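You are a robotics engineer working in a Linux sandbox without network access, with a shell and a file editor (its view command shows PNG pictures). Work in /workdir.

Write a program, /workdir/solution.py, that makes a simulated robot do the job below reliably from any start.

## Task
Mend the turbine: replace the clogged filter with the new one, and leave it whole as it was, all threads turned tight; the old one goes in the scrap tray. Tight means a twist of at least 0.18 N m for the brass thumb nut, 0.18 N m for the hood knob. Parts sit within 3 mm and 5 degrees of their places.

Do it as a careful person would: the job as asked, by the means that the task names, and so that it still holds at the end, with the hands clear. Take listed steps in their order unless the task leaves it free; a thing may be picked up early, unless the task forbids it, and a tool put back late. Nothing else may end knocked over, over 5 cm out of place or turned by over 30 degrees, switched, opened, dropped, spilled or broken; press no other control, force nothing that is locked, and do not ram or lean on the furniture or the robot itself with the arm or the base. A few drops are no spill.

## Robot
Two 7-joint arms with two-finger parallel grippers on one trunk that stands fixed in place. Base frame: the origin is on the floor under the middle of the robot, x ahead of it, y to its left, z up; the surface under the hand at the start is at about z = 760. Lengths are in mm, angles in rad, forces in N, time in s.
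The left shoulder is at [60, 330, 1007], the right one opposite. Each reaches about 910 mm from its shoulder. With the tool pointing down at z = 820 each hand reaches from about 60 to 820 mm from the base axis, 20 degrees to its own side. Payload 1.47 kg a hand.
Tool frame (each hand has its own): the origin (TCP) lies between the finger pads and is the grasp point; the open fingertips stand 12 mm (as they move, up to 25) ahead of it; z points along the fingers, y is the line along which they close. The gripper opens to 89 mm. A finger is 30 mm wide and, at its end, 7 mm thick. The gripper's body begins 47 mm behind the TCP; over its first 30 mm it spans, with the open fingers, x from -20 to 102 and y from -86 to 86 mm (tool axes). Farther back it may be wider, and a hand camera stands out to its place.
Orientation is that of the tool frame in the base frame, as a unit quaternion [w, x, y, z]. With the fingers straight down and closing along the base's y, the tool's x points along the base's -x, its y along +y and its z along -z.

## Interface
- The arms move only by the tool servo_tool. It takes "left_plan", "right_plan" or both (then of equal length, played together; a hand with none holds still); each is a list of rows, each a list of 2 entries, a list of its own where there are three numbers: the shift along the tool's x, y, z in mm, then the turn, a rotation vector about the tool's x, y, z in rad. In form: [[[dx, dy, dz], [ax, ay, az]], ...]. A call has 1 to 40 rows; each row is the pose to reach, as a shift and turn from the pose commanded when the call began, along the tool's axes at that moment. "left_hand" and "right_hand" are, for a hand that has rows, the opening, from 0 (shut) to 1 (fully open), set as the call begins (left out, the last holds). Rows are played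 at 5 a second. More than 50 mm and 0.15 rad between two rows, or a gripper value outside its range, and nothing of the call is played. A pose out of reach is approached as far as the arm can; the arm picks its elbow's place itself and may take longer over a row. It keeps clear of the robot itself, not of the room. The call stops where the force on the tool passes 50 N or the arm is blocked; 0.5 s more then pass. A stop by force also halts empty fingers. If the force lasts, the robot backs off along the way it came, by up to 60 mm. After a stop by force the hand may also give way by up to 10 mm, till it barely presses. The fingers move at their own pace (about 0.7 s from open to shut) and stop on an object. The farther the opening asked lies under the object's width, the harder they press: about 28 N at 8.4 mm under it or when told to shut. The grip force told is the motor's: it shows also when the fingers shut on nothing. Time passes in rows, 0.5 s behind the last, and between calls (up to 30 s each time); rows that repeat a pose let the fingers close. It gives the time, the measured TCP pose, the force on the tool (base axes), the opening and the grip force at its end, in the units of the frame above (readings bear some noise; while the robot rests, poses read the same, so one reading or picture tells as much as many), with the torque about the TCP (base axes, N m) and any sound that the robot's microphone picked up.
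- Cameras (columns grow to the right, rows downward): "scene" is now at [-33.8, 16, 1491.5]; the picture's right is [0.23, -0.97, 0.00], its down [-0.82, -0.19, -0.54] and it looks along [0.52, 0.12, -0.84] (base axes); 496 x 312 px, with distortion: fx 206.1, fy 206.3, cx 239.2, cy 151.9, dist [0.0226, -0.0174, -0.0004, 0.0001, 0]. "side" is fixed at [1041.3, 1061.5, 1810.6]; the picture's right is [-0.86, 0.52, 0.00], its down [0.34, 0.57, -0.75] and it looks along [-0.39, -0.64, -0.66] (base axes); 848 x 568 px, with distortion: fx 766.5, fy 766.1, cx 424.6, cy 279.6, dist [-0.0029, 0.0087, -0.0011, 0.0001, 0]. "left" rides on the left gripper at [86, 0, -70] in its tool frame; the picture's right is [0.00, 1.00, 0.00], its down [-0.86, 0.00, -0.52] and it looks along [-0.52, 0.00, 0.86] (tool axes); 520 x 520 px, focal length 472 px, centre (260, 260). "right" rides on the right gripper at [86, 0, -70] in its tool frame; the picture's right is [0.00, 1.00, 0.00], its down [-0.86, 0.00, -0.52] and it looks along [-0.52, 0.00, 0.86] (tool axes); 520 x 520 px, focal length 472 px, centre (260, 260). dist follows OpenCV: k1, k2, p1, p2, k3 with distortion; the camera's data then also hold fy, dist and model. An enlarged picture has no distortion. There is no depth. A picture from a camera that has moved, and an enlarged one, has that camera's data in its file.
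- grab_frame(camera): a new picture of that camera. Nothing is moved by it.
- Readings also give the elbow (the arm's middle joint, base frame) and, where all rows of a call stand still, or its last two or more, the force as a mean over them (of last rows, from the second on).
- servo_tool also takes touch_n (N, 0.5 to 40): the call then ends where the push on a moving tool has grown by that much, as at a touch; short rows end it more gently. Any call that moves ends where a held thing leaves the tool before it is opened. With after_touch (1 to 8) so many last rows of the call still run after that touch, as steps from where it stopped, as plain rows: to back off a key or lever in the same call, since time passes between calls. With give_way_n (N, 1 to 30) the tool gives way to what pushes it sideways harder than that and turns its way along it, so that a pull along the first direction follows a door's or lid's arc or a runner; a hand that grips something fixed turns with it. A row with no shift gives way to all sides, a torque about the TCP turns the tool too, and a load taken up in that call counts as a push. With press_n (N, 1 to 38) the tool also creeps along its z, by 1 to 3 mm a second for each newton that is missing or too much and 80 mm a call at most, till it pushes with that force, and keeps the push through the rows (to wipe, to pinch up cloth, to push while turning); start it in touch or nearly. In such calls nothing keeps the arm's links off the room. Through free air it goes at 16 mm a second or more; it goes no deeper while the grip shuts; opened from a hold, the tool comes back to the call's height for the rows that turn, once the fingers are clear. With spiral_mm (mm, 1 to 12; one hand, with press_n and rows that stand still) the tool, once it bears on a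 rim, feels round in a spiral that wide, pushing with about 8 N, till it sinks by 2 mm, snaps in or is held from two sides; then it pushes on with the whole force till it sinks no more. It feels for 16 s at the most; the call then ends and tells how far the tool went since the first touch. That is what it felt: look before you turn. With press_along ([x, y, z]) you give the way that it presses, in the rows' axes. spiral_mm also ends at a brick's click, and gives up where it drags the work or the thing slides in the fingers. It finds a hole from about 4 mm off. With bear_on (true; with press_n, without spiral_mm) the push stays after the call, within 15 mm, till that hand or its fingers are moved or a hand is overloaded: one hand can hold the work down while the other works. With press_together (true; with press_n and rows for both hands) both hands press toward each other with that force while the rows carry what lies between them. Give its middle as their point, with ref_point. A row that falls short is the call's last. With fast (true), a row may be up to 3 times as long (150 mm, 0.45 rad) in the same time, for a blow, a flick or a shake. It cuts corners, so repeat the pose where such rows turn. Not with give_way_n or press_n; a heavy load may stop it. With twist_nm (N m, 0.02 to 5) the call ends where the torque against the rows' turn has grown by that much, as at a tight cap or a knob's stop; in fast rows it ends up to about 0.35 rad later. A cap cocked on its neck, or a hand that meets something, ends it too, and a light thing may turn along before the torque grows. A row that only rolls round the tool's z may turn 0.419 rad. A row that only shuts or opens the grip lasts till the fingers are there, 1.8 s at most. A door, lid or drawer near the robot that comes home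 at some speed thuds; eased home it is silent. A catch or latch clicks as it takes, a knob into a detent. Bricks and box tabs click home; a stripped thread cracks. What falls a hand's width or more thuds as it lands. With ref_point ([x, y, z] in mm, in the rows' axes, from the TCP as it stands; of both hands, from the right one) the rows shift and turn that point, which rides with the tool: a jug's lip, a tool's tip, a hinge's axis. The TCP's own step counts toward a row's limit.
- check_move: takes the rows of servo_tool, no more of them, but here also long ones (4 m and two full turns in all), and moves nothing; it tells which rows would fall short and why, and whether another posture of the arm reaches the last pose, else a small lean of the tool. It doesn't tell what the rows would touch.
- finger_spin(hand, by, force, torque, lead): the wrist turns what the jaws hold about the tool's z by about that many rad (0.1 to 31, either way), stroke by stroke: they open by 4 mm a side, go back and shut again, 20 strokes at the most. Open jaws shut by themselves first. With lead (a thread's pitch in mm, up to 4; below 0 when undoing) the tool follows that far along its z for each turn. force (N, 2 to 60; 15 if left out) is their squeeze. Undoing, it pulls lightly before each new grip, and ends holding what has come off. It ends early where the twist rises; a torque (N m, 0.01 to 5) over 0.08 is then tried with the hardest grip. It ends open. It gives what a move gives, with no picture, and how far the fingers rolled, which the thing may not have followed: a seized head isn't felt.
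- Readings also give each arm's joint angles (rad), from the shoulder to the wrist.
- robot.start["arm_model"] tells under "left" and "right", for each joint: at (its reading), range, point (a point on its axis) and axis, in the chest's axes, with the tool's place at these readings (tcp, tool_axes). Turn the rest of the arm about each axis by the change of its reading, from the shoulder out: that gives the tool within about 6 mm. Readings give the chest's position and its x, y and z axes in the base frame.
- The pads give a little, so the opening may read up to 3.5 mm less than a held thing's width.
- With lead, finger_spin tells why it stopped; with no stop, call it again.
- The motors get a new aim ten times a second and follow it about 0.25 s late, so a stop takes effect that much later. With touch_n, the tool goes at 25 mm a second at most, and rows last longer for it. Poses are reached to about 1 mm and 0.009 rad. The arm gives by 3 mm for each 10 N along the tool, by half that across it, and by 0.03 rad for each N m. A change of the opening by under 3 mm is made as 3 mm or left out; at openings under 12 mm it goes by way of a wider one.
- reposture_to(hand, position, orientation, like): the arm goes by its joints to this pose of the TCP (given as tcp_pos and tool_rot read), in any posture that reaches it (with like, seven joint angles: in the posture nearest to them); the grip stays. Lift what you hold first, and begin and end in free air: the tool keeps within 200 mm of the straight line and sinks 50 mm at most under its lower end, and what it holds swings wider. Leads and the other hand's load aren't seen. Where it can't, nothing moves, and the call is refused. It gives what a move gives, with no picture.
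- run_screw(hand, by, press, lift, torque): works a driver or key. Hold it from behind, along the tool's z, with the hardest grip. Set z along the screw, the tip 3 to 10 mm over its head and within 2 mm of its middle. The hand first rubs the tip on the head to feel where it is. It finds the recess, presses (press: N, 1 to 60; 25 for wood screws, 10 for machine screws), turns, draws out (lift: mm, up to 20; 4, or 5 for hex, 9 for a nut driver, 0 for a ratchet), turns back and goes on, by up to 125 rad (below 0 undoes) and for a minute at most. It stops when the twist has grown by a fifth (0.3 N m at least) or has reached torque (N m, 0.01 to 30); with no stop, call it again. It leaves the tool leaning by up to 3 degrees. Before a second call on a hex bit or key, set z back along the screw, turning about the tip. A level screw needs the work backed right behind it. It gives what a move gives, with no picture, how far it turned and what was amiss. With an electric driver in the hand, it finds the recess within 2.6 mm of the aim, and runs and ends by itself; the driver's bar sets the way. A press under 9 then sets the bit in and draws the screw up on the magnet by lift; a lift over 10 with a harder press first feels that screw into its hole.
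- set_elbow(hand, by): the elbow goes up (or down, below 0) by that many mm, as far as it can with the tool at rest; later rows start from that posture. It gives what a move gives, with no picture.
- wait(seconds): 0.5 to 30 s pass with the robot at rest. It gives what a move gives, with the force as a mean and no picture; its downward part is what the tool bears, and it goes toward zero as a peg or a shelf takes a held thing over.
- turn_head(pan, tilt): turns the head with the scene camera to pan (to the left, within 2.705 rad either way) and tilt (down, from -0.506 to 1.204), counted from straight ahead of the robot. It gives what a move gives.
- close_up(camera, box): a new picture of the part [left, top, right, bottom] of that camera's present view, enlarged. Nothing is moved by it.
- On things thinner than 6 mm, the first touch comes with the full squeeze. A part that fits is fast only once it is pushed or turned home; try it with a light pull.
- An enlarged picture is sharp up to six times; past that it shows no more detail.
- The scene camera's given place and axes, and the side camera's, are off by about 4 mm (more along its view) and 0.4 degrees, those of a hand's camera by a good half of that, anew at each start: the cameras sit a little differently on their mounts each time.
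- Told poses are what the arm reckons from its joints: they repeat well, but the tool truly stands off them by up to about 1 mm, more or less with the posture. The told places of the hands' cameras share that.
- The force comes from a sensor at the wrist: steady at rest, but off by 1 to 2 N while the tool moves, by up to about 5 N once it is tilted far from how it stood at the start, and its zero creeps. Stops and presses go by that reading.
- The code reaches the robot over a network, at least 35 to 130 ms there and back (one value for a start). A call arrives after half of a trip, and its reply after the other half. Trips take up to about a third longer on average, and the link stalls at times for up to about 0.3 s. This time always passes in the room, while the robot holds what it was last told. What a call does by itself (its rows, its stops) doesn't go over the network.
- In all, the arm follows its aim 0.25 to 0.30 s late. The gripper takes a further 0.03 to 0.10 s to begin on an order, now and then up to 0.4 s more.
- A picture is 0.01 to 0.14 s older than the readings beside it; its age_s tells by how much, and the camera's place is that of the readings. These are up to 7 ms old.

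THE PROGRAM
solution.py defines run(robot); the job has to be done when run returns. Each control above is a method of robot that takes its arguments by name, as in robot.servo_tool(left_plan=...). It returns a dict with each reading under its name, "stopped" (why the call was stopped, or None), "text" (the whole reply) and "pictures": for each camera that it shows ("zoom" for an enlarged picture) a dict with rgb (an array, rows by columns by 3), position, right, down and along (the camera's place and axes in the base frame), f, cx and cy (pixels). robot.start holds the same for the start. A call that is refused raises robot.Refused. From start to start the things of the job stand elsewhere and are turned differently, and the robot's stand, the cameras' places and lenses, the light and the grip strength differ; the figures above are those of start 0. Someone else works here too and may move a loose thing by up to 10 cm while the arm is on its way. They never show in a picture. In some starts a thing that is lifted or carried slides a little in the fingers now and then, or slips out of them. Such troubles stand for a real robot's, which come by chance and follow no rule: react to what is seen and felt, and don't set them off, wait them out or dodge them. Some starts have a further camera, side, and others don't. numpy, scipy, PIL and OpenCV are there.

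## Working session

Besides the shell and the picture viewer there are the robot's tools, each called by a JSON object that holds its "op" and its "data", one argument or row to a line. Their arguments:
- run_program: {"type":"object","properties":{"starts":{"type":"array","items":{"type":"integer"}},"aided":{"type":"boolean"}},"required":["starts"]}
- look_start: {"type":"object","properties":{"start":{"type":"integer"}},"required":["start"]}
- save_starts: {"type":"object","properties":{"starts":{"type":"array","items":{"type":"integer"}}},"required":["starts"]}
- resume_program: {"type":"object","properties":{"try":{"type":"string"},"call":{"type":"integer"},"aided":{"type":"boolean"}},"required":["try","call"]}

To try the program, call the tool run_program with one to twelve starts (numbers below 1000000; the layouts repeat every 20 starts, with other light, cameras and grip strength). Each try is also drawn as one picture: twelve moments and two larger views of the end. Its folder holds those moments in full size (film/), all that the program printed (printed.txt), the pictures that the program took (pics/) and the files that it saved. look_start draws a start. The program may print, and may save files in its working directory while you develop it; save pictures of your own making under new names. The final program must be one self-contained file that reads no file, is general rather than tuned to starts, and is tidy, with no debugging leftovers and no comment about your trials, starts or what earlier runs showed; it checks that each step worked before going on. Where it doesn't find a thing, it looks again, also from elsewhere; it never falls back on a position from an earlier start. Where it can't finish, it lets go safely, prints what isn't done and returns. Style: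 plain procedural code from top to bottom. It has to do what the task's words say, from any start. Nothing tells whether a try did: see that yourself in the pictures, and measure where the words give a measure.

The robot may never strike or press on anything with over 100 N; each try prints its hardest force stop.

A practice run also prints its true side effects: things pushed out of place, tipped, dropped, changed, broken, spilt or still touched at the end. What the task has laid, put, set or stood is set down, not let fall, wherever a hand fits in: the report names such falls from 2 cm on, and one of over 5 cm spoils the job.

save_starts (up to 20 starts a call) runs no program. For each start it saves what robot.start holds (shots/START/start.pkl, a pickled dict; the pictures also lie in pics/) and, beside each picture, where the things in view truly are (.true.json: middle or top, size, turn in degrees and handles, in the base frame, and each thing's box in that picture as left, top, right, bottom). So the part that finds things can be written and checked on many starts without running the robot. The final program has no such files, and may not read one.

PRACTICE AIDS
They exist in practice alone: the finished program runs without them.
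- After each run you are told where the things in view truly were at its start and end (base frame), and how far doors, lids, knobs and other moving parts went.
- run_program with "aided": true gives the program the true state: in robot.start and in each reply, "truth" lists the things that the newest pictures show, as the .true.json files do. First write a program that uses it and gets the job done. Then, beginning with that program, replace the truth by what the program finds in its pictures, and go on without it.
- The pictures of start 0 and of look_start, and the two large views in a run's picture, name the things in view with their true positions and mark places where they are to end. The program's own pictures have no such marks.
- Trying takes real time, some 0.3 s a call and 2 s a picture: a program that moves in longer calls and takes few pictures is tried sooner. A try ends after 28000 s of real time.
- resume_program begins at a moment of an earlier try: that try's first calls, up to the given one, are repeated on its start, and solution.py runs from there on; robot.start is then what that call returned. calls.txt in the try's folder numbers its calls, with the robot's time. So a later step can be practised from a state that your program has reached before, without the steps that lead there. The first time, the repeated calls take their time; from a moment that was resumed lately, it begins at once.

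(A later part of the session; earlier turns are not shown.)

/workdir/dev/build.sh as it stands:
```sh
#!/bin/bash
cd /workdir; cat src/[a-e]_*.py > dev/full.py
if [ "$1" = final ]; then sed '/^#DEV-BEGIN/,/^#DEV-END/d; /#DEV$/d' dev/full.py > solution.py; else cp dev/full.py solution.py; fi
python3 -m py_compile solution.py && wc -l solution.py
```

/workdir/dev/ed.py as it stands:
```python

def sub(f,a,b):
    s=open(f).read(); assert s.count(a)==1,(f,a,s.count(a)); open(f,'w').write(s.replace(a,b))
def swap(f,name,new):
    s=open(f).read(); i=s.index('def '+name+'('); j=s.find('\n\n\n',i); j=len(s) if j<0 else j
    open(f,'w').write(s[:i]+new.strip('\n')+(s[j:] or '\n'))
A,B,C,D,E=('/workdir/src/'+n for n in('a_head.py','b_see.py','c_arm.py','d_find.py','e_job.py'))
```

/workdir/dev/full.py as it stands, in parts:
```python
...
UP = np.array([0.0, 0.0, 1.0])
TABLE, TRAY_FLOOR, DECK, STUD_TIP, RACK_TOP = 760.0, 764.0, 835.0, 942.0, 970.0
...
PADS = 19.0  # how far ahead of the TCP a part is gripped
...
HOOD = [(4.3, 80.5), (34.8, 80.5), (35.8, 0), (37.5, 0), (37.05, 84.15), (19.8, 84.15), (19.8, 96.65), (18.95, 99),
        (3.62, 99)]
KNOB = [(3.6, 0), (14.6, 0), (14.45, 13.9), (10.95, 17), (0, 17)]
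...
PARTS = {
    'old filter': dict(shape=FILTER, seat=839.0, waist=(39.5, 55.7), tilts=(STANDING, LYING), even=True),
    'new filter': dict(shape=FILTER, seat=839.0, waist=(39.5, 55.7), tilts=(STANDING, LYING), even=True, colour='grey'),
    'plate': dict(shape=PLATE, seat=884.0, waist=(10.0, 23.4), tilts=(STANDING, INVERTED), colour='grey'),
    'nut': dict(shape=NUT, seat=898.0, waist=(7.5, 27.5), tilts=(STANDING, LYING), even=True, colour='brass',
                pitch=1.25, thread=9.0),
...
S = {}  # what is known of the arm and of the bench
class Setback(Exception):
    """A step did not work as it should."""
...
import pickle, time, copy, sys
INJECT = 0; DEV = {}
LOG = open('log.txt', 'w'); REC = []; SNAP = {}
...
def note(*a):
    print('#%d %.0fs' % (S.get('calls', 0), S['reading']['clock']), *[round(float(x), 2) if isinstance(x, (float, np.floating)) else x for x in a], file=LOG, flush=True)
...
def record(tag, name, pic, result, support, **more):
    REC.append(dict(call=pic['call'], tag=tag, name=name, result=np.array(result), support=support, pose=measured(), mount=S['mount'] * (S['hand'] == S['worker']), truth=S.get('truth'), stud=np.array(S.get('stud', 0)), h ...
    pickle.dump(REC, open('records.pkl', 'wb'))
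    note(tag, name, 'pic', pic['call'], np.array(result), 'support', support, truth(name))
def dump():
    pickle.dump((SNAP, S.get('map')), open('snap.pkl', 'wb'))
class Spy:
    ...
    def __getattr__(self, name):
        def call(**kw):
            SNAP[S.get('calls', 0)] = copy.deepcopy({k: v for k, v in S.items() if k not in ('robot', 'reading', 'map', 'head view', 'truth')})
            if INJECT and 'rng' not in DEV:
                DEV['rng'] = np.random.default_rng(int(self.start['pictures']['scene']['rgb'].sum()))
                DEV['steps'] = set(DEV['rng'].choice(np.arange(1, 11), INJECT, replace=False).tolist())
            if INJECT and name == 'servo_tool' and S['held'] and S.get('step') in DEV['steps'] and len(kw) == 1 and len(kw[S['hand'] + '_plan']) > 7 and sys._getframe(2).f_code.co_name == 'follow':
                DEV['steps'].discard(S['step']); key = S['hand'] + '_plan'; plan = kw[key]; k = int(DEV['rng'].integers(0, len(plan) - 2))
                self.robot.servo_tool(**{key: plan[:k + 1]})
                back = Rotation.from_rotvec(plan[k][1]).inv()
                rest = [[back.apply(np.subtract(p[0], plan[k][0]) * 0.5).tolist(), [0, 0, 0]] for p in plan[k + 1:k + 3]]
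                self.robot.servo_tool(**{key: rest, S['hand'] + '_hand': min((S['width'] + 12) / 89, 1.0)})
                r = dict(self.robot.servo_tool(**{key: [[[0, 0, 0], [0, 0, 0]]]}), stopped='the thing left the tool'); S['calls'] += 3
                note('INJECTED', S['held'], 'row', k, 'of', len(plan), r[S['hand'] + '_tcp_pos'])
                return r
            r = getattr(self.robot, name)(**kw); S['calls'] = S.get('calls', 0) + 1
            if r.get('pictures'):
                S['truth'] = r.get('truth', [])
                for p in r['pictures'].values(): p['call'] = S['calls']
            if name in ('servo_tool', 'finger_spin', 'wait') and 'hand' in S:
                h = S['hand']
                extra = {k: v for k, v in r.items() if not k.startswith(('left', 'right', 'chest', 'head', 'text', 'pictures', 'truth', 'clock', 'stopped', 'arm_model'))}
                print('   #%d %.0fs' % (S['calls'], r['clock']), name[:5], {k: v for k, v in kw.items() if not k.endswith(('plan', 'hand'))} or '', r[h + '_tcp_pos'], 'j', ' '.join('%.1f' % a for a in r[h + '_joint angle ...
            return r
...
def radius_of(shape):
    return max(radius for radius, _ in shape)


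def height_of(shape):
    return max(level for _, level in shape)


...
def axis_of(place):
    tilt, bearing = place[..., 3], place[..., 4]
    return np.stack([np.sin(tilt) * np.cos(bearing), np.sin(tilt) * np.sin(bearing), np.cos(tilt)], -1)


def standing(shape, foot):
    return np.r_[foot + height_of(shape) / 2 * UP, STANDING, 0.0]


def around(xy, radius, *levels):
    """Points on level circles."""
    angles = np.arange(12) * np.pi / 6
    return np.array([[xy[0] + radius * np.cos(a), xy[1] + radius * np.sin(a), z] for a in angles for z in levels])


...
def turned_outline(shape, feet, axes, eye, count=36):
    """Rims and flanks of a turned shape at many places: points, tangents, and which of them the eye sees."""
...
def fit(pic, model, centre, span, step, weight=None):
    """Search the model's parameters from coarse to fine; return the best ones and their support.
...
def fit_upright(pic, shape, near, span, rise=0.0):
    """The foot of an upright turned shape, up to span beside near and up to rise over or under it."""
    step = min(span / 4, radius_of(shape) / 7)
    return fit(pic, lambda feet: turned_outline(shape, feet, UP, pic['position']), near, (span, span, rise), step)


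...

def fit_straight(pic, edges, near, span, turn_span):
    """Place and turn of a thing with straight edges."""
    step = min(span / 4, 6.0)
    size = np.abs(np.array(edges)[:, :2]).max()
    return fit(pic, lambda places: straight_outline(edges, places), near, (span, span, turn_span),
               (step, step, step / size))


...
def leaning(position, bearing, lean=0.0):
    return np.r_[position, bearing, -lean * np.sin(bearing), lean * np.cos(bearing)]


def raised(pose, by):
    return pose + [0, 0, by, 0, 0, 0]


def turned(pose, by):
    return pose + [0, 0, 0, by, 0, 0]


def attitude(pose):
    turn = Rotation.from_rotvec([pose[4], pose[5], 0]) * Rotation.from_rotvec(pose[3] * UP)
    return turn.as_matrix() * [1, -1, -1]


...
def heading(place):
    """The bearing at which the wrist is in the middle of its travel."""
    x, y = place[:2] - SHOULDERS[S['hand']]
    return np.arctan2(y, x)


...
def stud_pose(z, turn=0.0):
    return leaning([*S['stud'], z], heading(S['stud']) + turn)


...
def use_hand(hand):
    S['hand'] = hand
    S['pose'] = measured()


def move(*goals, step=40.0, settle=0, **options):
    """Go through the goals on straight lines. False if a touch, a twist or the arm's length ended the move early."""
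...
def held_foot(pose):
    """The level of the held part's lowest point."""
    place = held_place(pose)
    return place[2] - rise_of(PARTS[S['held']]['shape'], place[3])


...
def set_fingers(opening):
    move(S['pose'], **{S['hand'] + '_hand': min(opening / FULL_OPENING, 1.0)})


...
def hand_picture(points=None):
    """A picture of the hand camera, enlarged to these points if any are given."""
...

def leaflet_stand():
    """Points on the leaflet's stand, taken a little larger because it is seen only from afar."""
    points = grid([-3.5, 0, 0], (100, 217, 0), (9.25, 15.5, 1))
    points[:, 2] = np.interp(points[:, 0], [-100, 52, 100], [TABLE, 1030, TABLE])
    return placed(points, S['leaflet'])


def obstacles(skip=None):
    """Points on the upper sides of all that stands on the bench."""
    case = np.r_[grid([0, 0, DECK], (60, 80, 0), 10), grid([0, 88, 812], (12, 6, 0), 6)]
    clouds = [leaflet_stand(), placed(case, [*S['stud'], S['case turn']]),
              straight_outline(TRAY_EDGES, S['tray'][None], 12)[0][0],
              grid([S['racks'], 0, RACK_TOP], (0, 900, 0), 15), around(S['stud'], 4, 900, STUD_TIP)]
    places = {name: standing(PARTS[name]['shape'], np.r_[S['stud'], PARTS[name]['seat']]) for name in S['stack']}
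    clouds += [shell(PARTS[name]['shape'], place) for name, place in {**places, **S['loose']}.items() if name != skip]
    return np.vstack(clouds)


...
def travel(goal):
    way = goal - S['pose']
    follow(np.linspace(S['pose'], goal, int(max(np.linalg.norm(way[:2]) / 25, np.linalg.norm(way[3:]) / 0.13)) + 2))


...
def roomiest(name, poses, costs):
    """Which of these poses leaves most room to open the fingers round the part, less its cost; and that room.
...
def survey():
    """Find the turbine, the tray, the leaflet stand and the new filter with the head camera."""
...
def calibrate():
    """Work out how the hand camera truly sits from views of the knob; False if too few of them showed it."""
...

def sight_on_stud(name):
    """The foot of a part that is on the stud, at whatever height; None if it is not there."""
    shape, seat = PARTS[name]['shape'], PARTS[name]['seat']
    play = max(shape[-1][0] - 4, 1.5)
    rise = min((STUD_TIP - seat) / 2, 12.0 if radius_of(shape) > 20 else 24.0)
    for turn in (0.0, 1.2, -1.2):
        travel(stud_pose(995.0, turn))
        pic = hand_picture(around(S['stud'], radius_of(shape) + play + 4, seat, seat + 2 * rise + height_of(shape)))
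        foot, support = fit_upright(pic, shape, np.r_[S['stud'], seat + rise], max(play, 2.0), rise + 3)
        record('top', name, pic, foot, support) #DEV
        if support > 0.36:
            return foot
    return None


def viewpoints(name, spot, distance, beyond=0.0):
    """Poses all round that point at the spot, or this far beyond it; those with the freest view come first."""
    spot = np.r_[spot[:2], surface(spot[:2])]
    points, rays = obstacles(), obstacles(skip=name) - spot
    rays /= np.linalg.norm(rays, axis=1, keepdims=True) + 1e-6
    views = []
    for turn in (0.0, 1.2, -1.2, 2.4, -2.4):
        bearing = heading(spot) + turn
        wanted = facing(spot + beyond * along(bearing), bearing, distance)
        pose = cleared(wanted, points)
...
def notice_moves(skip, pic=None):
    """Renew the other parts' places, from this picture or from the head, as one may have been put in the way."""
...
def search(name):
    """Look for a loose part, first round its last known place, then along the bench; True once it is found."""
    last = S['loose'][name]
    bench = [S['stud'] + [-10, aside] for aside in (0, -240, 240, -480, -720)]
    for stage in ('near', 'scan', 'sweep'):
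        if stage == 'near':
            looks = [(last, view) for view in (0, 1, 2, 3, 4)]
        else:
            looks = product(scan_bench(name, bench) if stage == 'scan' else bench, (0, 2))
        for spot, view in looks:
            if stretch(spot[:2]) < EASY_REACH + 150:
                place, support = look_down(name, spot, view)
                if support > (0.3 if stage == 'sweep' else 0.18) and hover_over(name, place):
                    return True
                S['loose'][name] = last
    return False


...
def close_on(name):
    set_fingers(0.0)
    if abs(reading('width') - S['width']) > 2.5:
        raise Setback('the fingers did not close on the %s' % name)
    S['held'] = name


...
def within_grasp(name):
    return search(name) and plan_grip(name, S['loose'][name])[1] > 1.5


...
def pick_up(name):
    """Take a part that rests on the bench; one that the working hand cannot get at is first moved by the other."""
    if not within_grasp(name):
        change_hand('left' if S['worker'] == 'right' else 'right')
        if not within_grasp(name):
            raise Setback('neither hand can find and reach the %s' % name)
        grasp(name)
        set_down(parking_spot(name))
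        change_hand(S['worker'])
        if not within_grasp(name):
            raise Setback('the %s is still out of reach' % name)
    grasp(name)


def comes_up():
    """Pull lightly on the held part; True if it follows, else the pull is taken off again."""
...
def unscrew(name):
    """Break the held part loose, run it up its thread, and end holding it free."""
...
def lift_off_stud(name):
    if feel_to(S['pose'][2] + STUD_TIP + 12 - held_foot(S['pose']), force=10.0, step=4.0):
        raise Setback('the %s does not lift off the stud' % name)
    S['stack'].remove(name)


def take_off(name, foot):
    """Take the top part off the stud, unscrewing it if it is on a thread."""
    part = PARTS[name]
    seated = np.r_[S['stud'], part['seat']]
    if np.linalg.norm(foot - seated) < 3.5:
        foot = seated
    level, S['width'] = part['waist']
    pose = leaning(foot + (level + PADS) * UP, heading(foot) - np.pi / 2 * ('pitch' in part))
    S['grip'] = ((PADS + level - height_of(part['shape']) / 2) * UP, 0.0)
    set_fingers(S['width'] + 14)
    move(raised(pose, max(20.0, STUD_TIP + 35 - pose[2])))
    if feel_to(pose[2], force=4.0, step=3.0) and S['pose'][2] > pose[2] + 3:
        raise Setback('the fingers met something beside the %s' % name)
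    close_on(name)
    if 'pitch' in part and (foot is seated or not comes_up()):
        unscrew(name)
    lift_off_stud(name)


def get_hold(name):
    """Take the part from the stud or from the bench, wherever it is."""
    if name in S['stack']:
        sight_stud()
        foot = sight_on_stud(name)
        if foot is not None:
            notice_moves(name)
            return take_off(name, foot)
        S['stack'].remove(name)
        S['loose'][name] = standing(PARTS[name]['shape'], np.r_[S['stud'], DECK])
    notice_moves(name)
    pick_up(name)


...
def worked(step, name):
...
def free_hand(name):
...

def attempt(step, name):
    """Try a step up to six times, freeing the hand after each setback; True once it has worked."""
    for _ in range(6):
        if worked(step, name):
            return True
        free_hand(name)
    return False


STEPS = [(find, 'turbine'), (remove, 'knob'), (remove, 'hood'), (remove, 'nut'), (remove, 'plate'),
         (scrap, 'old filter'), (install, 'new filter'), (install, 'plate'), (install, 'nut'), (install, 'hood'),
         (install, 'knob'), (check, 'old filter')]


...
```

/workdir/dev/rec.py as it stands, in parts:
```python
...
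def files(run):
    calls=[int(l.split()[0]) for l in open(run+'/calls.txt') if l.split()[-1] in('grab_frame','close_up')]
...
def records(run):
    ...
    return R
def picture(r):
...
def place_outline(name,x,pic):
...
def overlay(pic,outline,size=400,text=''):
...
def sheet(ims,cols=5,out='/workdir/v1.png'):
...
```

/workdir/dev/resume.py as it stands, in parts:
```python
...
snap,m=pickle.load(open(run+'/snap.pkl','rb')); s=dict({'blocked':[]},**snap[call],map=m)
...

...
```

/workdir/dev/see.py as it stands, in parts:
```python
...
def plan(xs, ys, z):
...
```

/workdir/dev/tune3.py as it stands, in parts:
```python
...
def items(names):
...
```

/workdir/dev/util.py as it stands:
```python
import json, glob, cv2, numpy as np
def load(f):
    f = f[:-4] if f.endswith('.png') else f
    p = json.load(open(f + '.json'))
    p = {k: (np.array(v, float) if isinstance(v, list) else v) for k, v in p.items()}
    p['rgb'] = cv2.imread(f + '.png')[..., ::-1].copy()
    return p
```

```bash
cd /workdir; sed -n 60,110p runs/059_start210/calls.txt | paste - - - - ; python3 - <<'E'
import sys; sys.path.insert(0,'/workdir/dev')
from rec import *
F=files('/workdir/runs/059_start210'); print(len(F), [c for c in F if 60<c<130])
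E
```

```text
60 280.5 s close_up	61 281.5 s servo_tool	62 285.6 s servo_tool	63 285.6 s grab_frame
64 287.8 s servo_tool	65 287.9 s close_up	66 289.4 s servo_tool	67 289.5 s close_up
68 290.2 s close_up	69 290.6 s close_up	70 291.9 s servo_tool	71 292.8 s servo_tool
72 295.6 s servo_tool	73 296.7 s servo_tool	74 301.3 s servo_tool	75 302.6 s servo_tool
76 304.5 s servo_tool	77 305.7 s servo_tool	78 307.2 s servo_tool	79 307.2 s grab_frame
80 309.6 s servo_tool	81 309.6 s close_up	82 313.1 s servo_tool	83 313.1 s grab_frame
84 315.4 s servo_tool	85 315.5 s close_up	86 320.7 s servo_tool	87 320.8 s grab_frame
88 323.2 s servo_tool	89 323.3 s close_up	90 326.6 s servo_tool	91 326.7 s grab_frame
92 329.1 s servo_tool	93 329.2 s close_up	94 330.8 s servo_tool	95 330.9 s close_up
96 334.7 s servo_tool	97 334.8 s close_up	98 340.5 s servo_tool	99 340.5 s close_up
100 341.2 s close_up	101 341.5 s close_up	102 342.6 s servo_tool	103 349.4 s servo_tool
104 349.5 s grab_frame	105 388.2 s servo_tool	106 389.0 s servo_tool	107 389.1 s close_up
108 394.1 s servo_tool	109 396.5 s servo_tool	110 396.6 s grab_frame	
732 [63, 65, 67, 68, 69, 79, 81, 83, 85, 87, 89, 91, 93, 95, 97, 99, 100, 101, 104, 107, 110, 112, 114, 116, 118, 121, 123, 126, 128]
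```

View /workdir/runs/059_start210/film.png

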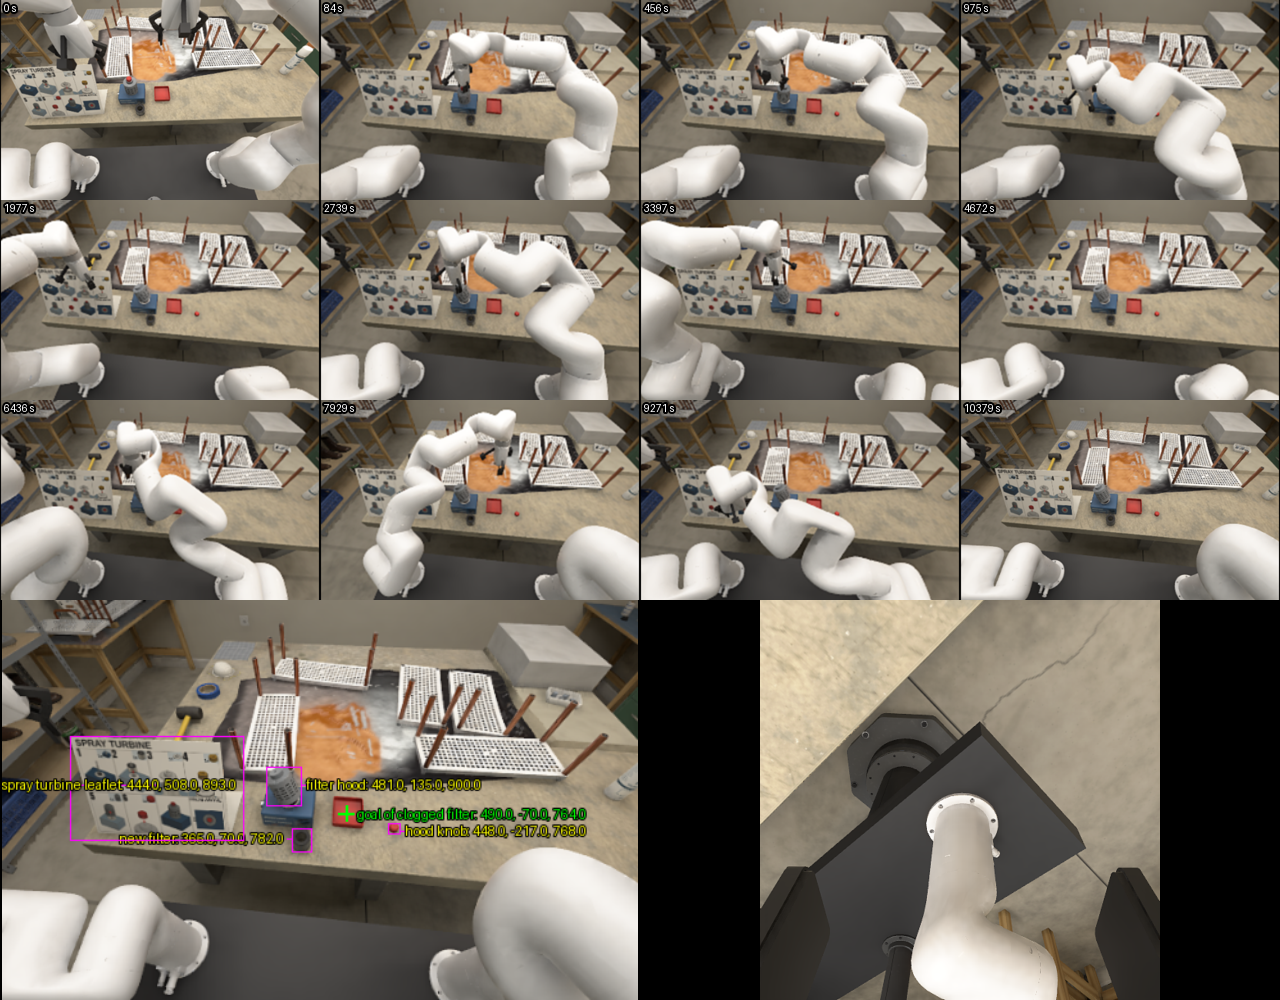

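```bash
cd /workdir && python3 dev/rec.py 400 4 059_start210:67,79,81,83,85,89,95,97,99,104,107,110
```

```text
(no output)
```

View /workdir/v1.png

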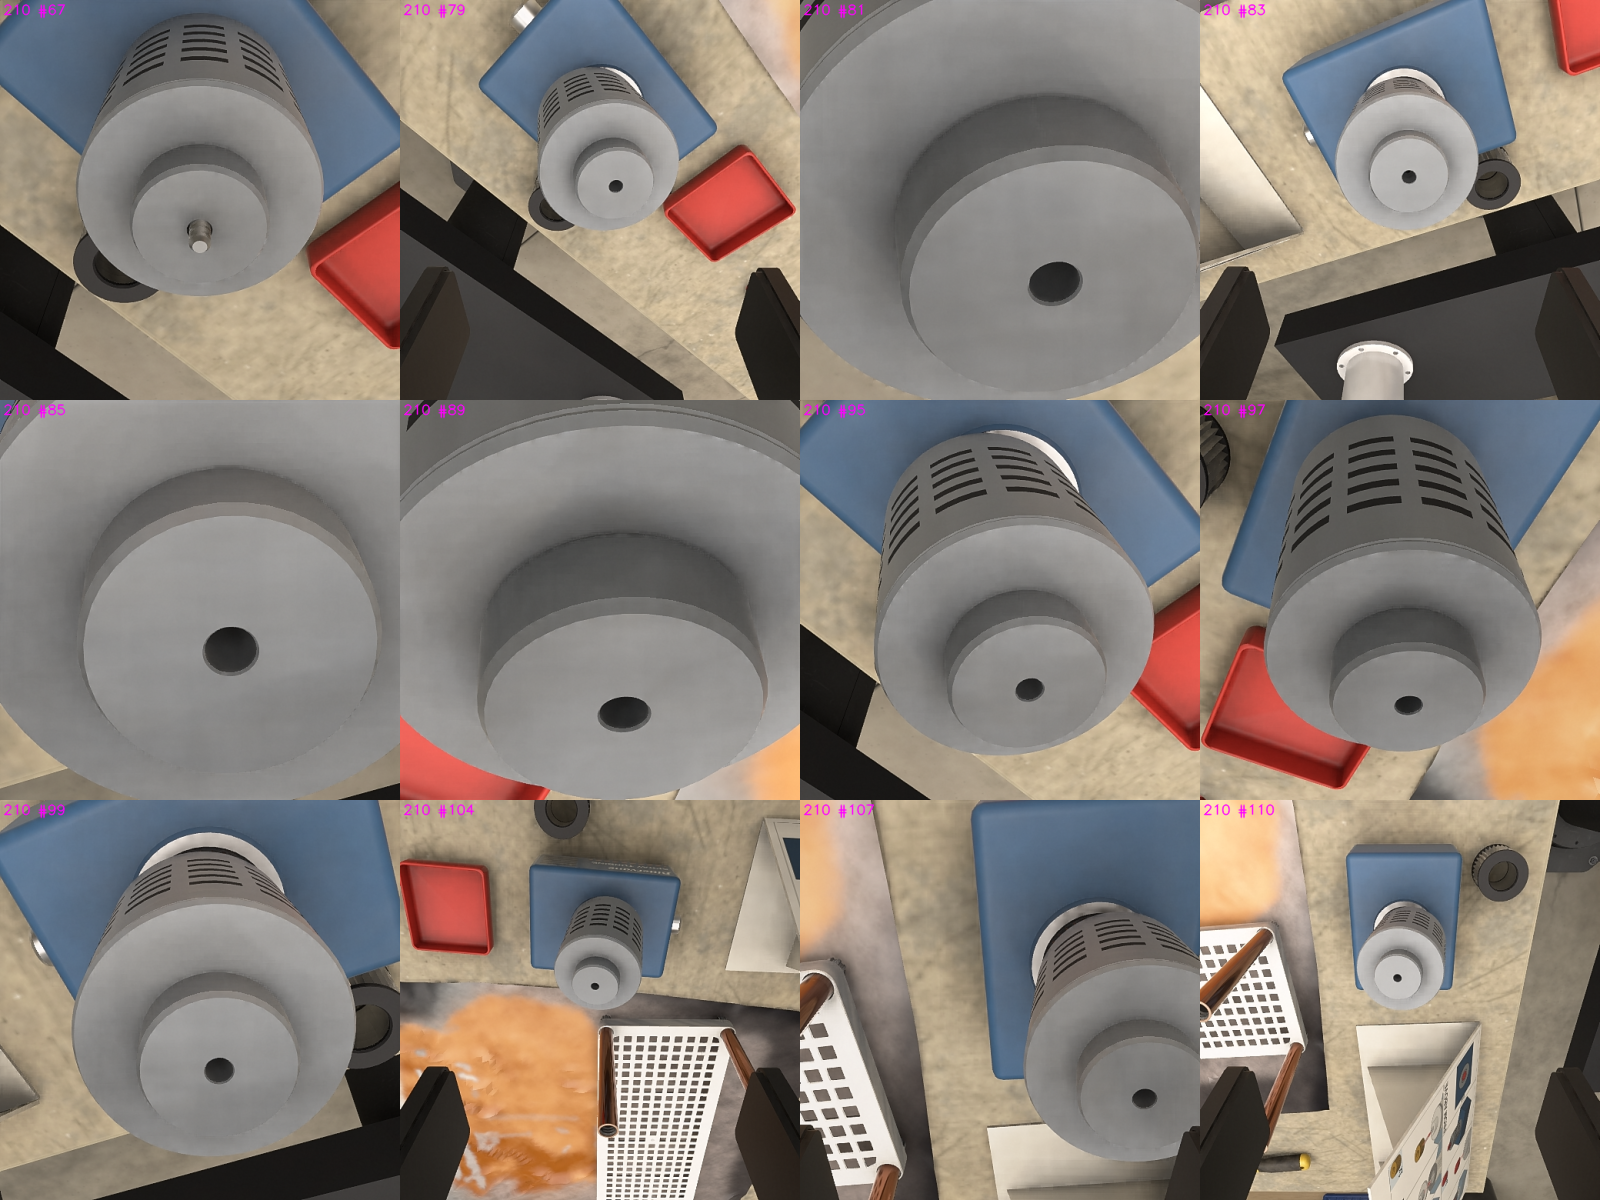

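```bash
cd /workdir && cat > /tmp/e.py <<'E'
import sys; sys.path.insert(0,'/workdir/dev')
from ed import *
sub(B,'''def fit_straight(pic, edges''','''def fit_askew(pic, shape, near, span, rise):
    """The place of a turned shape that leans a little, with its top up to span beside near and rise over or under."""
    height, step = height_of(shape), radius_of(shape) / 8

    def model(guesses):
        axes = np.c_[guesses[:, 3:], np.sqrt(1 - (guesses[:, 3:] ** 2).sum(1))]
        return turned_outline(shape, guesses[:, :3] - height * axes, axes, pic['position'])

    best, support = fit(pic, model, (*near, 0, 0), (span, span, rise, 0.29, 0.29), (step, step, 2 * step, 0.1, 0.1))
    place = np.r_[best[:3], np.arcsin(np.hypot(*best[3:])), np.arctan2(best[4], best[3])]
    place[:3] -= height / 2 * axis_of(place)
    return place, support


def fit_straight(pic, edges''')
E
python3 /tmp/e.py && dev/build.sh >/dev/null && cat > /tmp/a.py <<'E'
import sys,time; sys.path.insert(0,'/workdir/dev')
from rec import *
import full
full.note=lambda *a:None
run='/workdir/runs/059_start210'; F=files(run); ims=[]
for c in (67,95,97,99):
    pic=load(F[c]); t=time.process_time()
    p,s=fit_askew(pic,HOOD,[475,120,934+14],32,16); print(c,p,'%.2f'%s,'%.1fs'%(time.process_time()-t), 'upright',fit_upright(pic,HOOD,np.r_[475,120,847.],2,15))
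    ims.append(overlay(pic,place_outline('hood',p,pic),420,'%d %.2f'%(c,s)))
sheet(ims,4)
E
OMP_NUM_THREADS=1 python3 /tmp/a.py
```

```text
67 [476.06 117.43 883.71   0.01   2.92] 0.54 7.1s upright (array([475.31, 117.56, 834.  ]), np.float64(0.5218207594709601))
95 [475.45 118.06 909.73   0.15  -0.73] 0.65 7.1s upright (array([476.75, 119.12, 861.56]), np.float64(0.13501901790627127))
97 [477.04 118.73 909.77   0.15  -0.73] 0.69 7.0s upright (array([477.44, 119.62, 861.  ]), np.float64(0.20600514593114405))
99 [473.98 118.85 909.84   0.14  -0.69] 0.64 7.1s upright (array([474.31, 117.56, 850.56]), np.float64(0.18258133381159494))
```

View /workdir/v1.png

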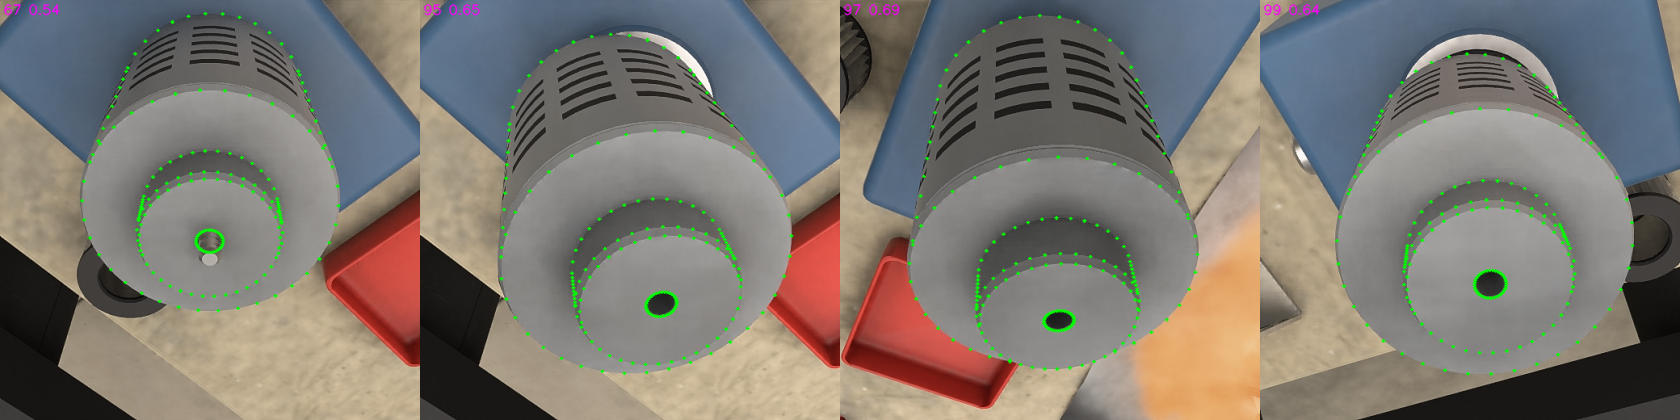

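```bash
cd /workdir && cat > /tmp/a.py <<'E'
import sys,time,json; sys.path.insert(0,'/workdir/dev')
from rec import *
import full
full.note=lambda *a:None
run='/workdir/runs/059_start210'; F=files(run); ims=[]
sel=[]
for c,f in F.items():
    if c<100 or 'zoom' not in f: continue
    j=json.load(open(f[:-4]+'.json'))
    pos=np.array(j['position'])
    if abs(pos[2]-1065)<4 and abs(np.linalg.norm(pos[:2]-[475,120])-86)<6 and j['f']<900: sel.append(c)
print(sel)
for c in sel[:1]+sel[3:4]+sel[-3:]:
    pic=load(F[c]); t=time.process_time()
    p,s=fit_askew(pic,HOOD,[475,120,934+14],32,16); print(c,p,'%.2f'%s,'%.1fs'%(time.process_time()-t))
    ims.append(overlay(pic,place_outline('hood',p,pic),330,'%d %.2f'%(c,s)))
sheet(ims,5)
E
OMP_NUM_THREADS=1 python3 /tmp/a.py; cat > /tmp/b.py <<'E'
import sys,time; sys.path.insert(0,'/workdir/dev')
from rec import *
import full
full.note=lambda *a:None
from multiprocessing import Pool
ABOVE={'old filter':'plate','new filter':'plate','plate':'nut','nut':'hood','hood':'knob'}
def ask(pic,name,stud):
    shape,seat=PARTS[name]['shape'],PARTS[name]['seat']
    rise=min((STUD_TIP-seat)/2,12.0 if radius_of(shape)>20 else 24.0)
    return fit_askew(pic,shape,np.r_[stud,seat+rise+height_of(shape)],0.8*radius_of(shape),rise+3)
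def job(run):
    out=[]; seen=set()
    for r in records(run):
        if r['tag']=='top' and r['name'] not in seen:
            seen.add(r['name']); pic=picture(r)
            for n in (r['name'],ABOVE.get(r['name'])):
                if n: p,s=ask(pic,n,r['stud']); out.append((r['name'],n,round(float(s),2),p))
    return out
if __name__=='__main__':
    with Pool(2) as p: res=sum(p.map(job,sorted(glob.glob('/workdir/runs/055_*'))[:6],1),[])
    for key in sorted({r[:2] for r in res}): print(key,[r[2] for r in res if r[:2]==key],'tilts',np.array([r[3][3] for r in res if r[:2]==key]),'z',np.array([r[3][2] for r in res if r[:2]==key]).round())
E
time OMP_NUM_THREADS=1 python3 /tmp/b.py
```

```text
[141, 184, 236, 248, 390, 392, 394, 562, 722, 724, 726, 883, 1041, 1043, 1045, 1090, 1105, 1199, 1358, 1360, 1362, 1422, 1517]
141 [476.88 121.15 909.67   0.16  -0.71] 0.67 7.5s
248 [481.28 135.21 904.02   0.43   1.28] 0.52 7.4s
1362 [480.1  134.26 899.49   0.45   1.15] 0.53 6.8s
1422 [480.59 136.47 899.94   0.45   1.13] 0.62 6.8s
1517 [481.1  135.99 903.06   0.44   1.12] 0.67 6.2s
('hood', 'hood') [0.57, 0.52, 0.55, 0.59, 0.57, 0.59] tilts [0.   0.   0.01 0.01 0.01 0.01] z [884. 884. 884. 884. 884. 884.]
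('hood', 'knob') [0.29, 0.25, 0.28, 0.27, 0.25, 0.23] tilts [0.06 0.55 0.56 0.04 0.29 0.43] z [957. 959. 957. 957. 945. 943.]
('knob', 'knob') [0.71, 0.66, 0.69, 0.7, 0.71, 0.7] tilts [0.01 0.01 0.01 0.01 0.01 0.01] z [942. 943. 943. 942. 942. 943.]
('new filter', 'new filter') [0.72, 0.67, 0.7, 0.72, 0.7, 0.72] tilts [0.   0.   0.   0.   0.01 0.  ] z [862. 862. 862. 861. 861. 862.]
('new filter', 'plate') [0.34, 0.3, 0.29, 0.32, 0.32, 0.31] tilts [0.06 0.23 0.23 0.21 0.23 0.23] z [886. 925. 921. 923. 922. 923.]
('nut', 'hood') [0.29, 0.27, 0.24, 0.25, 0.24, 0.27] tilts [0.45 0.12 0.16 0.43 0.4  0.13] z [914. 891. 890. 893. 888. 891.]
('nut', 'nut') [0.7, 0.68, 0.69, 0.71, 0.71, 0.7] tilts [0.01 0.01 0.02 0.02 0.01 0.  ] z [907. 907. 907. 907. 907. 907.]
('old filter', 'old filter') [0.7, 0.66, 0.68, 0.71, 0.69, 0.7] tilts [0.   0.   0.01 0.   0.01 0.  ] z [862. 861. 861. 861. 861. 861.]
('old filter', 'plate') [0.28, 0.29, 0.29, 0.32, 0.33, 0.28] tilts [0.25 0.23 0.26 0.44 0.21 0.22] z [924. 925. 924. 921. 922. 923.]
('plate', 'nut') [0.22, 0.22, 0.31, 0.23, 0.22, 0.24] tilts [0.39 0.47 0.27 0.35 0.47 0.4 ] z [898. 898. 934. 904. 901. 899.]
('plate', 'plate') [0.6, 0.6, 0.57, 0.64, 0.6, 0.62] tilts [0.   0.01 0.   0.   0.   0.01] z [889. 890. 891. 890. 891. 889.]
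real	3m12.631s
user	6m5.075s
sys	0m13.497s
```

View /workdir/v1.png

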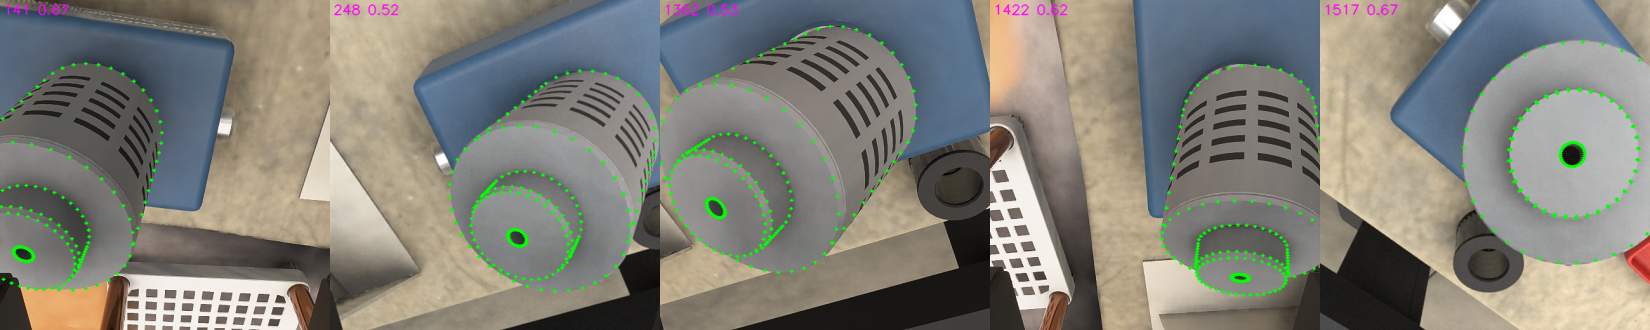

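```bash
cd /workdir && cat > /tmp/e.py <<'E'
import sys; sys.path.insert(0,'/workdir/dev')
from ed import *
sub(C,'''def leaflet_stand():''','''def seat_of(name):
    return standing(PARTS[name]['shape'], np.r_[S['stud'], PARTS[name]['seat']])


def leaflet_stand():''')
sub(C,'''    places = {name: standing(PARTS[name]['shape'], np.r_[S['stud'], PARTS[name]['seat']]) for name in S['stack']}
''','''    places = {name: seat_of(name) for name in S['stack']}
''')
swap(D,'sight_on_stud','''
def sight_on_stud(name):
    """The place of a part that is on the stud, at whatever height and even askew; None if it is not there."""
    shape, seat = PARTS[name]['shape'], PARTS[name]['seat']
    radius, height, play = radius_of(shape), height_of(shape), max(shape[-1][0] - 4, 1.5)
    rise = min((STUD_TIP - seat) / 2, 12.0 if radius > 20 else 24.0)
    for turn in (0.0, 1.2, -1.2):
        travel(stud_pose(995.0, turn))
        pic = hand_picture(around(S['stud'], radius + play + 4, seat, seat + 2 * rise + height))
        foot, support = fit_upright(pic, shape, np.r_[S['stud'], seat + rise], max(play, 2.0), rise + 3)
        record('top', name, pic, foot, support) #DEV
        if support > 0.36:
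            return standing(shape, foot)
        pic = hand_picture(around(S['stud'], 1.8 * radius, seat, seat + 2 * rise + height))
        place, support = fit_askew(pic, shape, np.r_[S['stud'], seat + rise + height], 0.85 * radius, rise + 3)
        record('askew', name, pic, place, support) #DEV
        if support > 0.45:
            return place
    return None


def is_seated(name, place):
    return place is not None and np.linalg.norm((place - seat_of(name)) * [1, 1, 1, 40, 0]) < 3.5
''')
swap(E,'take_off','''
def take_off(name, place):
    """Take the top part off the stud, righting it if it hangs askew and unscrewing it if it is on a thread."""
    part, seated = PARTS[name], is_seated(name, place)
    if seated:
        place = seat_of(name)
    level, S['width'] = part['waist']
    depth, axis, (tilt, toward) = PADS + level - height_of(part['shape']) / 2, axis_of(place), place[3:]
    S['grip'] = (depth * UP, 0.0)
    turns = np.linspace(-2.6, 2.6, 27) if tilt else [-np.pi / 2 * ('pitch' in part)]
    poses = [turned(leaning(place[:3] + depth * axis, toward, tilt), heading(place) + turn - toward) for turn in turns]
    pose = poses[roomiest(name, poses, 0.0)[0]]
    set_fingers(S['width'] + 14)
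    move(pose + np.r_[max(20.0, STUD_TIP + 35 - pose[2]) * axis, 0, 0, 0])
    move(pose, step=3.0, touch_n=4.0)
    if np.linalg.norm((S['pose'] - pose)[:3]) > 3.5:
        raise Setback('the fingers met something beside the %s' % name)
    close_on(name)
    if tilt:
        righted = leaning([*S['stud'], pose[2] + 8 + radius_of(part['shape']) * np.sin(tilt)], pose[3])
        move(raised(pose, 5.0), righted, step=2.0, touch_n=10.0)
    if 'pitch' in part and (seated or not comes_up()):
        unscrew(name)
    lift_off_stud(name)
''')
sub(E,'''        foot = sight_on_stud(name)
        if foot is not None:
            notice_moves(name)
            return take_off(name, foot)
''','''        place = sight_on_stud(name)
        if place is not None:
            notice_moves(name)
            return take_off(name, place)
''')
sub(E,'''    foot = sight_on_stud(name)
    if foot is None or np.linalg.norm(foot - [*S['stud'], PARTS[name]['seat']]) > 3.5:
''','''    if not is_seated(name, sight_on_stud(name)):
''')
sub(E,'''        if not within_grasp(name):
            raise Setback('neither hand''','''        if not within_grasp(name):
            S['vain searches'] += 1
            raise Setback('neither hand''')
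swap(E,'attempt','''
def attempt(step, name):
    """Try a step up to six times, freeing the hand after each setback; True once it has worked."""
    S['vain searches'] = 0
    for _ in range(6):
        if worked(step, name):
            return True
        free_hand(name)
        if INJECT and S['vain searches']: break #DEV
        if S['vain searches'] == 2:
            break
    return False
''')
sub(D,'''    for stage in ('near', 'scan', 'sweep'):
''','''    for stage in ('near', 'scan', 'sweep'):
        if INJECT and stage == 'sweep': break #DEV
''')
s=open(A).read()
i=s.index("            if INJECT and name == 'servo_tool' and S['held']"); j=s.index("            r = getattr(self.robot, name)(**kw)")
s=s[:i]+'''            if INJECT and name == 'servo_tool' and S['held'] and S.get('step') in DEV['steps'] and len(kw[S['hand'] + '_plan']) > 5:
                rng = DEV['rng']; key = S['hand'] + '_plan'; plan = kw[key]; callers = [sys._getframe(k).f_code.co_name for k in (2, 3)]
                mode = DEV.setdefault(S['step'], rng.random() < 0.65)
                at = S['pose'][:3] + np.array([p[0] for p in plan]) @ attitude(S['pose']).T
                rows = np.flatnonzero(np.linalg.norm(at[:, :2] - S['stud'], axis=1) < 22)
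                if len(rows) and (mode and callers[0] == 'feel_to' and callers[1] in ('lift_off_stud', 'put_on') or not mode and callers[0] == 'follow'):
                    if callers[1] == 'put_on': rows = rows[:max(2, len(rows) - 16)]
                    DEV['steps'].discard(S['step']); k = int(rng.choice(rows))
                    self.robot.servo_tool(**{key: plan[:k + 1]})
                    foot = held_foot(S['pose']) + at[k, 2] - S['pose'][2]
                    free = foot > STUD_TIP or S['held'].endswith('filter') and foot > 850 or S['held'] == 'hood' and foot > 865
                    a = rng.uniform(0, 6.3); off = rng.uniform(0, 5) * free * np.array([np.cos(a), np.sin(a), 0]); tilt = rng.normal(0, 0.025, 3) * free
                    self.robot.servo_tool(**{key: [[off.tolist(), tilt.tolist()]] * 2})
                    self.robot.servo_tool(**{key: [[[0, 0, 0], [0, 0, 0]]] * 3, S['hand'] + '_hand': min((S['width'] + 12) / 89, 1.0)})
                    r = dict(self.robot.servo_tool(**{key: [[[0, 0, 0], [0, 0, 0]]]}), stopped='the thing left the tool'); S['calls'] += 4
                    note('INJECTED', S['held'], callers, 'foot', foot, 'off', at[k, :2] - S['stud'], off)
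                    return r
'''+s[j:]
open(A,'w').write(s.replace('INJECT = 0;','INJECT = 4;'))
E
python3 /tmp/e.py && dev/build.sh && cat > /tmp/a.py <<'E'
# rebuild the state of 059_start210 from its pictures
import sys; sys.path.insert(0,'/workdir/dev')
from rec import *
import full
run='/workdir/runs/059_start210'; F=files(run); q=[F[c] for c in sorted(F)]
print([(c,os.path.basename(F[c])) for c in sorted(F)][:20])
def nxt(*a):
    p=load(q.pop(0)); p['call']=0; return p
full.head_picture=full.hand_picture=nxt
full.turn_head=lambda *a: q.pop(0)
full.travel=full.set_fingers=full.record=lambda *a,**k:None
full.note=lambda *a: print(*a)
S.update(worker='right',hand='right',held=None,width=39.6,sighted=False,mount=np.zeros(6),blocked=[],loose={},stack=['old filter','plate','nut','hood','knob'])
S['head shift']=np.zeros(2)
survey(); print(calibrate())
S['stack'].pop(); S['loose']['knob']=standing(KNOB,np.r_[448,-217,760.]); S['step']=2
m=S.pop('map')
pickle.dump(({c:dict(S,calls=c) for c in (77,390)},m),open(run+'/snap.pkl','wb'))
E
python3 /tmp/a.py; sed -n 385,391p runs/059_start210/calls.txt; cat > /tmp/q.py <<'E'
INJECT = 0
def probe():
    use_hand('right')
    print(attempt(remove, 'hood'), S['loose'])
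    hand_picture()
E
python3 dev/resume.py 059_start210 77 /tmp/q.py
```

```text
1453 solution.py
[(4, '006_scene.png'), (5, '007_zoom.png'), (6, '008_zoom.png'), (7, '009_zoom.png'), (8, '010_zoom.png'), (9, '011_zoom.png'), (10, '012_zoom.png'), (13, '016_right.png'), (15, '018_zoom.png'), (17, '021_zoom.png'), (19, '023_zoom.png'), (21, '026_zoom.png'), (23, '028_zoom.png'), (25, '030_zoom.png'), (27, '033_zoom.png'), (29, '035_zoom.png'), (31, '038_zoom.png'), (33, '040_zoom.png'), (36, '044_right.png'), (38, '046_zoom.png')]
survey [471.36 120.33] 0.6591080254210158 -0.007911 tray [486.38 -69.06   0.  ] 0.7524681406598963 leaflet [442.11 507.33   0.04] 0.7470530086154393 filter [361.45  69.61 760.  ] 0.6913182343943696
mount [ 0.04 -1.57 -1.36] [-3.66 -6.77 -1.33] stud [475.9  119.49] res [-0.29  0.16  0.29  0.64 -0.84 -0.06 -0.45  0.59 -0.21 -0.29 -0.05  0.27 -0.64 -0.44 -0.28  0.5  -0.42 -0.44  0.39  0.46 -0.22  0.06  0.11  0.22  0.1   0.3   0.33]
True
385 2141.2 s servo_tool
386 2141.2 s grab_frame
387 2143.4 s servo_tool
388 2143.5 s close_up
389 2145.1 s servo_tool
390 2145.2 s close_up
391 2148.8 s servo_tool
{'step': 2, 'held': None, 'stack': ['old filter', 'plate', 'nut', 'hood']}
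```

{"op": "resume_program", "data": {
  "try": "059_start210",
  "call": 77
}}

```text
start 210: the program ran to its end; ended at 368 s after 36 calls; force stops 0; side effects: none; picture: runs/060_start210/film.png
truly, at the start (base frame, mm): new filter middle [365.0, 70.0, 782.0], turned -93.0 degrees; filter hood middle [475.0, 120.0, 884.0], turned -90.0 degrees; hood knob middle [475.0, 120.0, 942.0], turned -90.0 degrees; scrap tray top [490.0, -70.0, 764.0], turned -90.0 degrees; spray turbine middle [475.0, 127.0, 851.0], turned -90.0 degrees; rack pole middle [634.0, 318.0, 874.0], turned -152.0 degrees; rack pole middle [648.0, 142.0, 874.0], turned 161.0 degrees
truly, at the end (base frame, mm): new filter middle [365.0, 70.0, 782.0], turned -93.0 degrees; filter plate middle [475.0, 120.0, 891.0], turned -90.0 degrees; filter hood middle [542.0, -292.0, 809.0], turned 8.0 degrees; brass thumb nut middle [475.0, 120.0, 906.0], turned -90.0 degrees; hood knob middle [448.0, -217.0, 768.0], turned 163.0 degrees; clogged filter middle [475.0, 120.0, 861.0], turned -90.0 degrees; scrap tray top [490.0, -70.0, 764.0], turned -90.0 degrees; rack pole middle [704.0, -349.0, 874.0], turned -27.0 degrees; scrap tray middle [490.0, -70.0, 772.0], turned -90.0 degrees; rack pole middle [880.0, -346.0, 874.0], turned 20.0 degrees; spray turbine leaflet middle [444.0, 508.0, 893.0], turned -88.0 degrees; front right rack shelf middle [798.0, -588.0, 778.0], turned -89.0 degrees; spray turbine middle [475.0, 127.0, 851.0], turned -90.0 degrees; rack pole middle [648.0, 142.0, 874.0], turned 161.0 degrees; rack pole middle [991.0, -289.0, 874.0], turned -168.0 degrees
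True {'new filter': array([365.99,  68.76, 782.5 ,   0.  ,   0.  ]), 'knob': array([ 448. , -217. ,  768.5,    0. ,    0. ]), 'hood': array([ 542.86, -292.15,  809.08,    0.  ,    2.91])}
```

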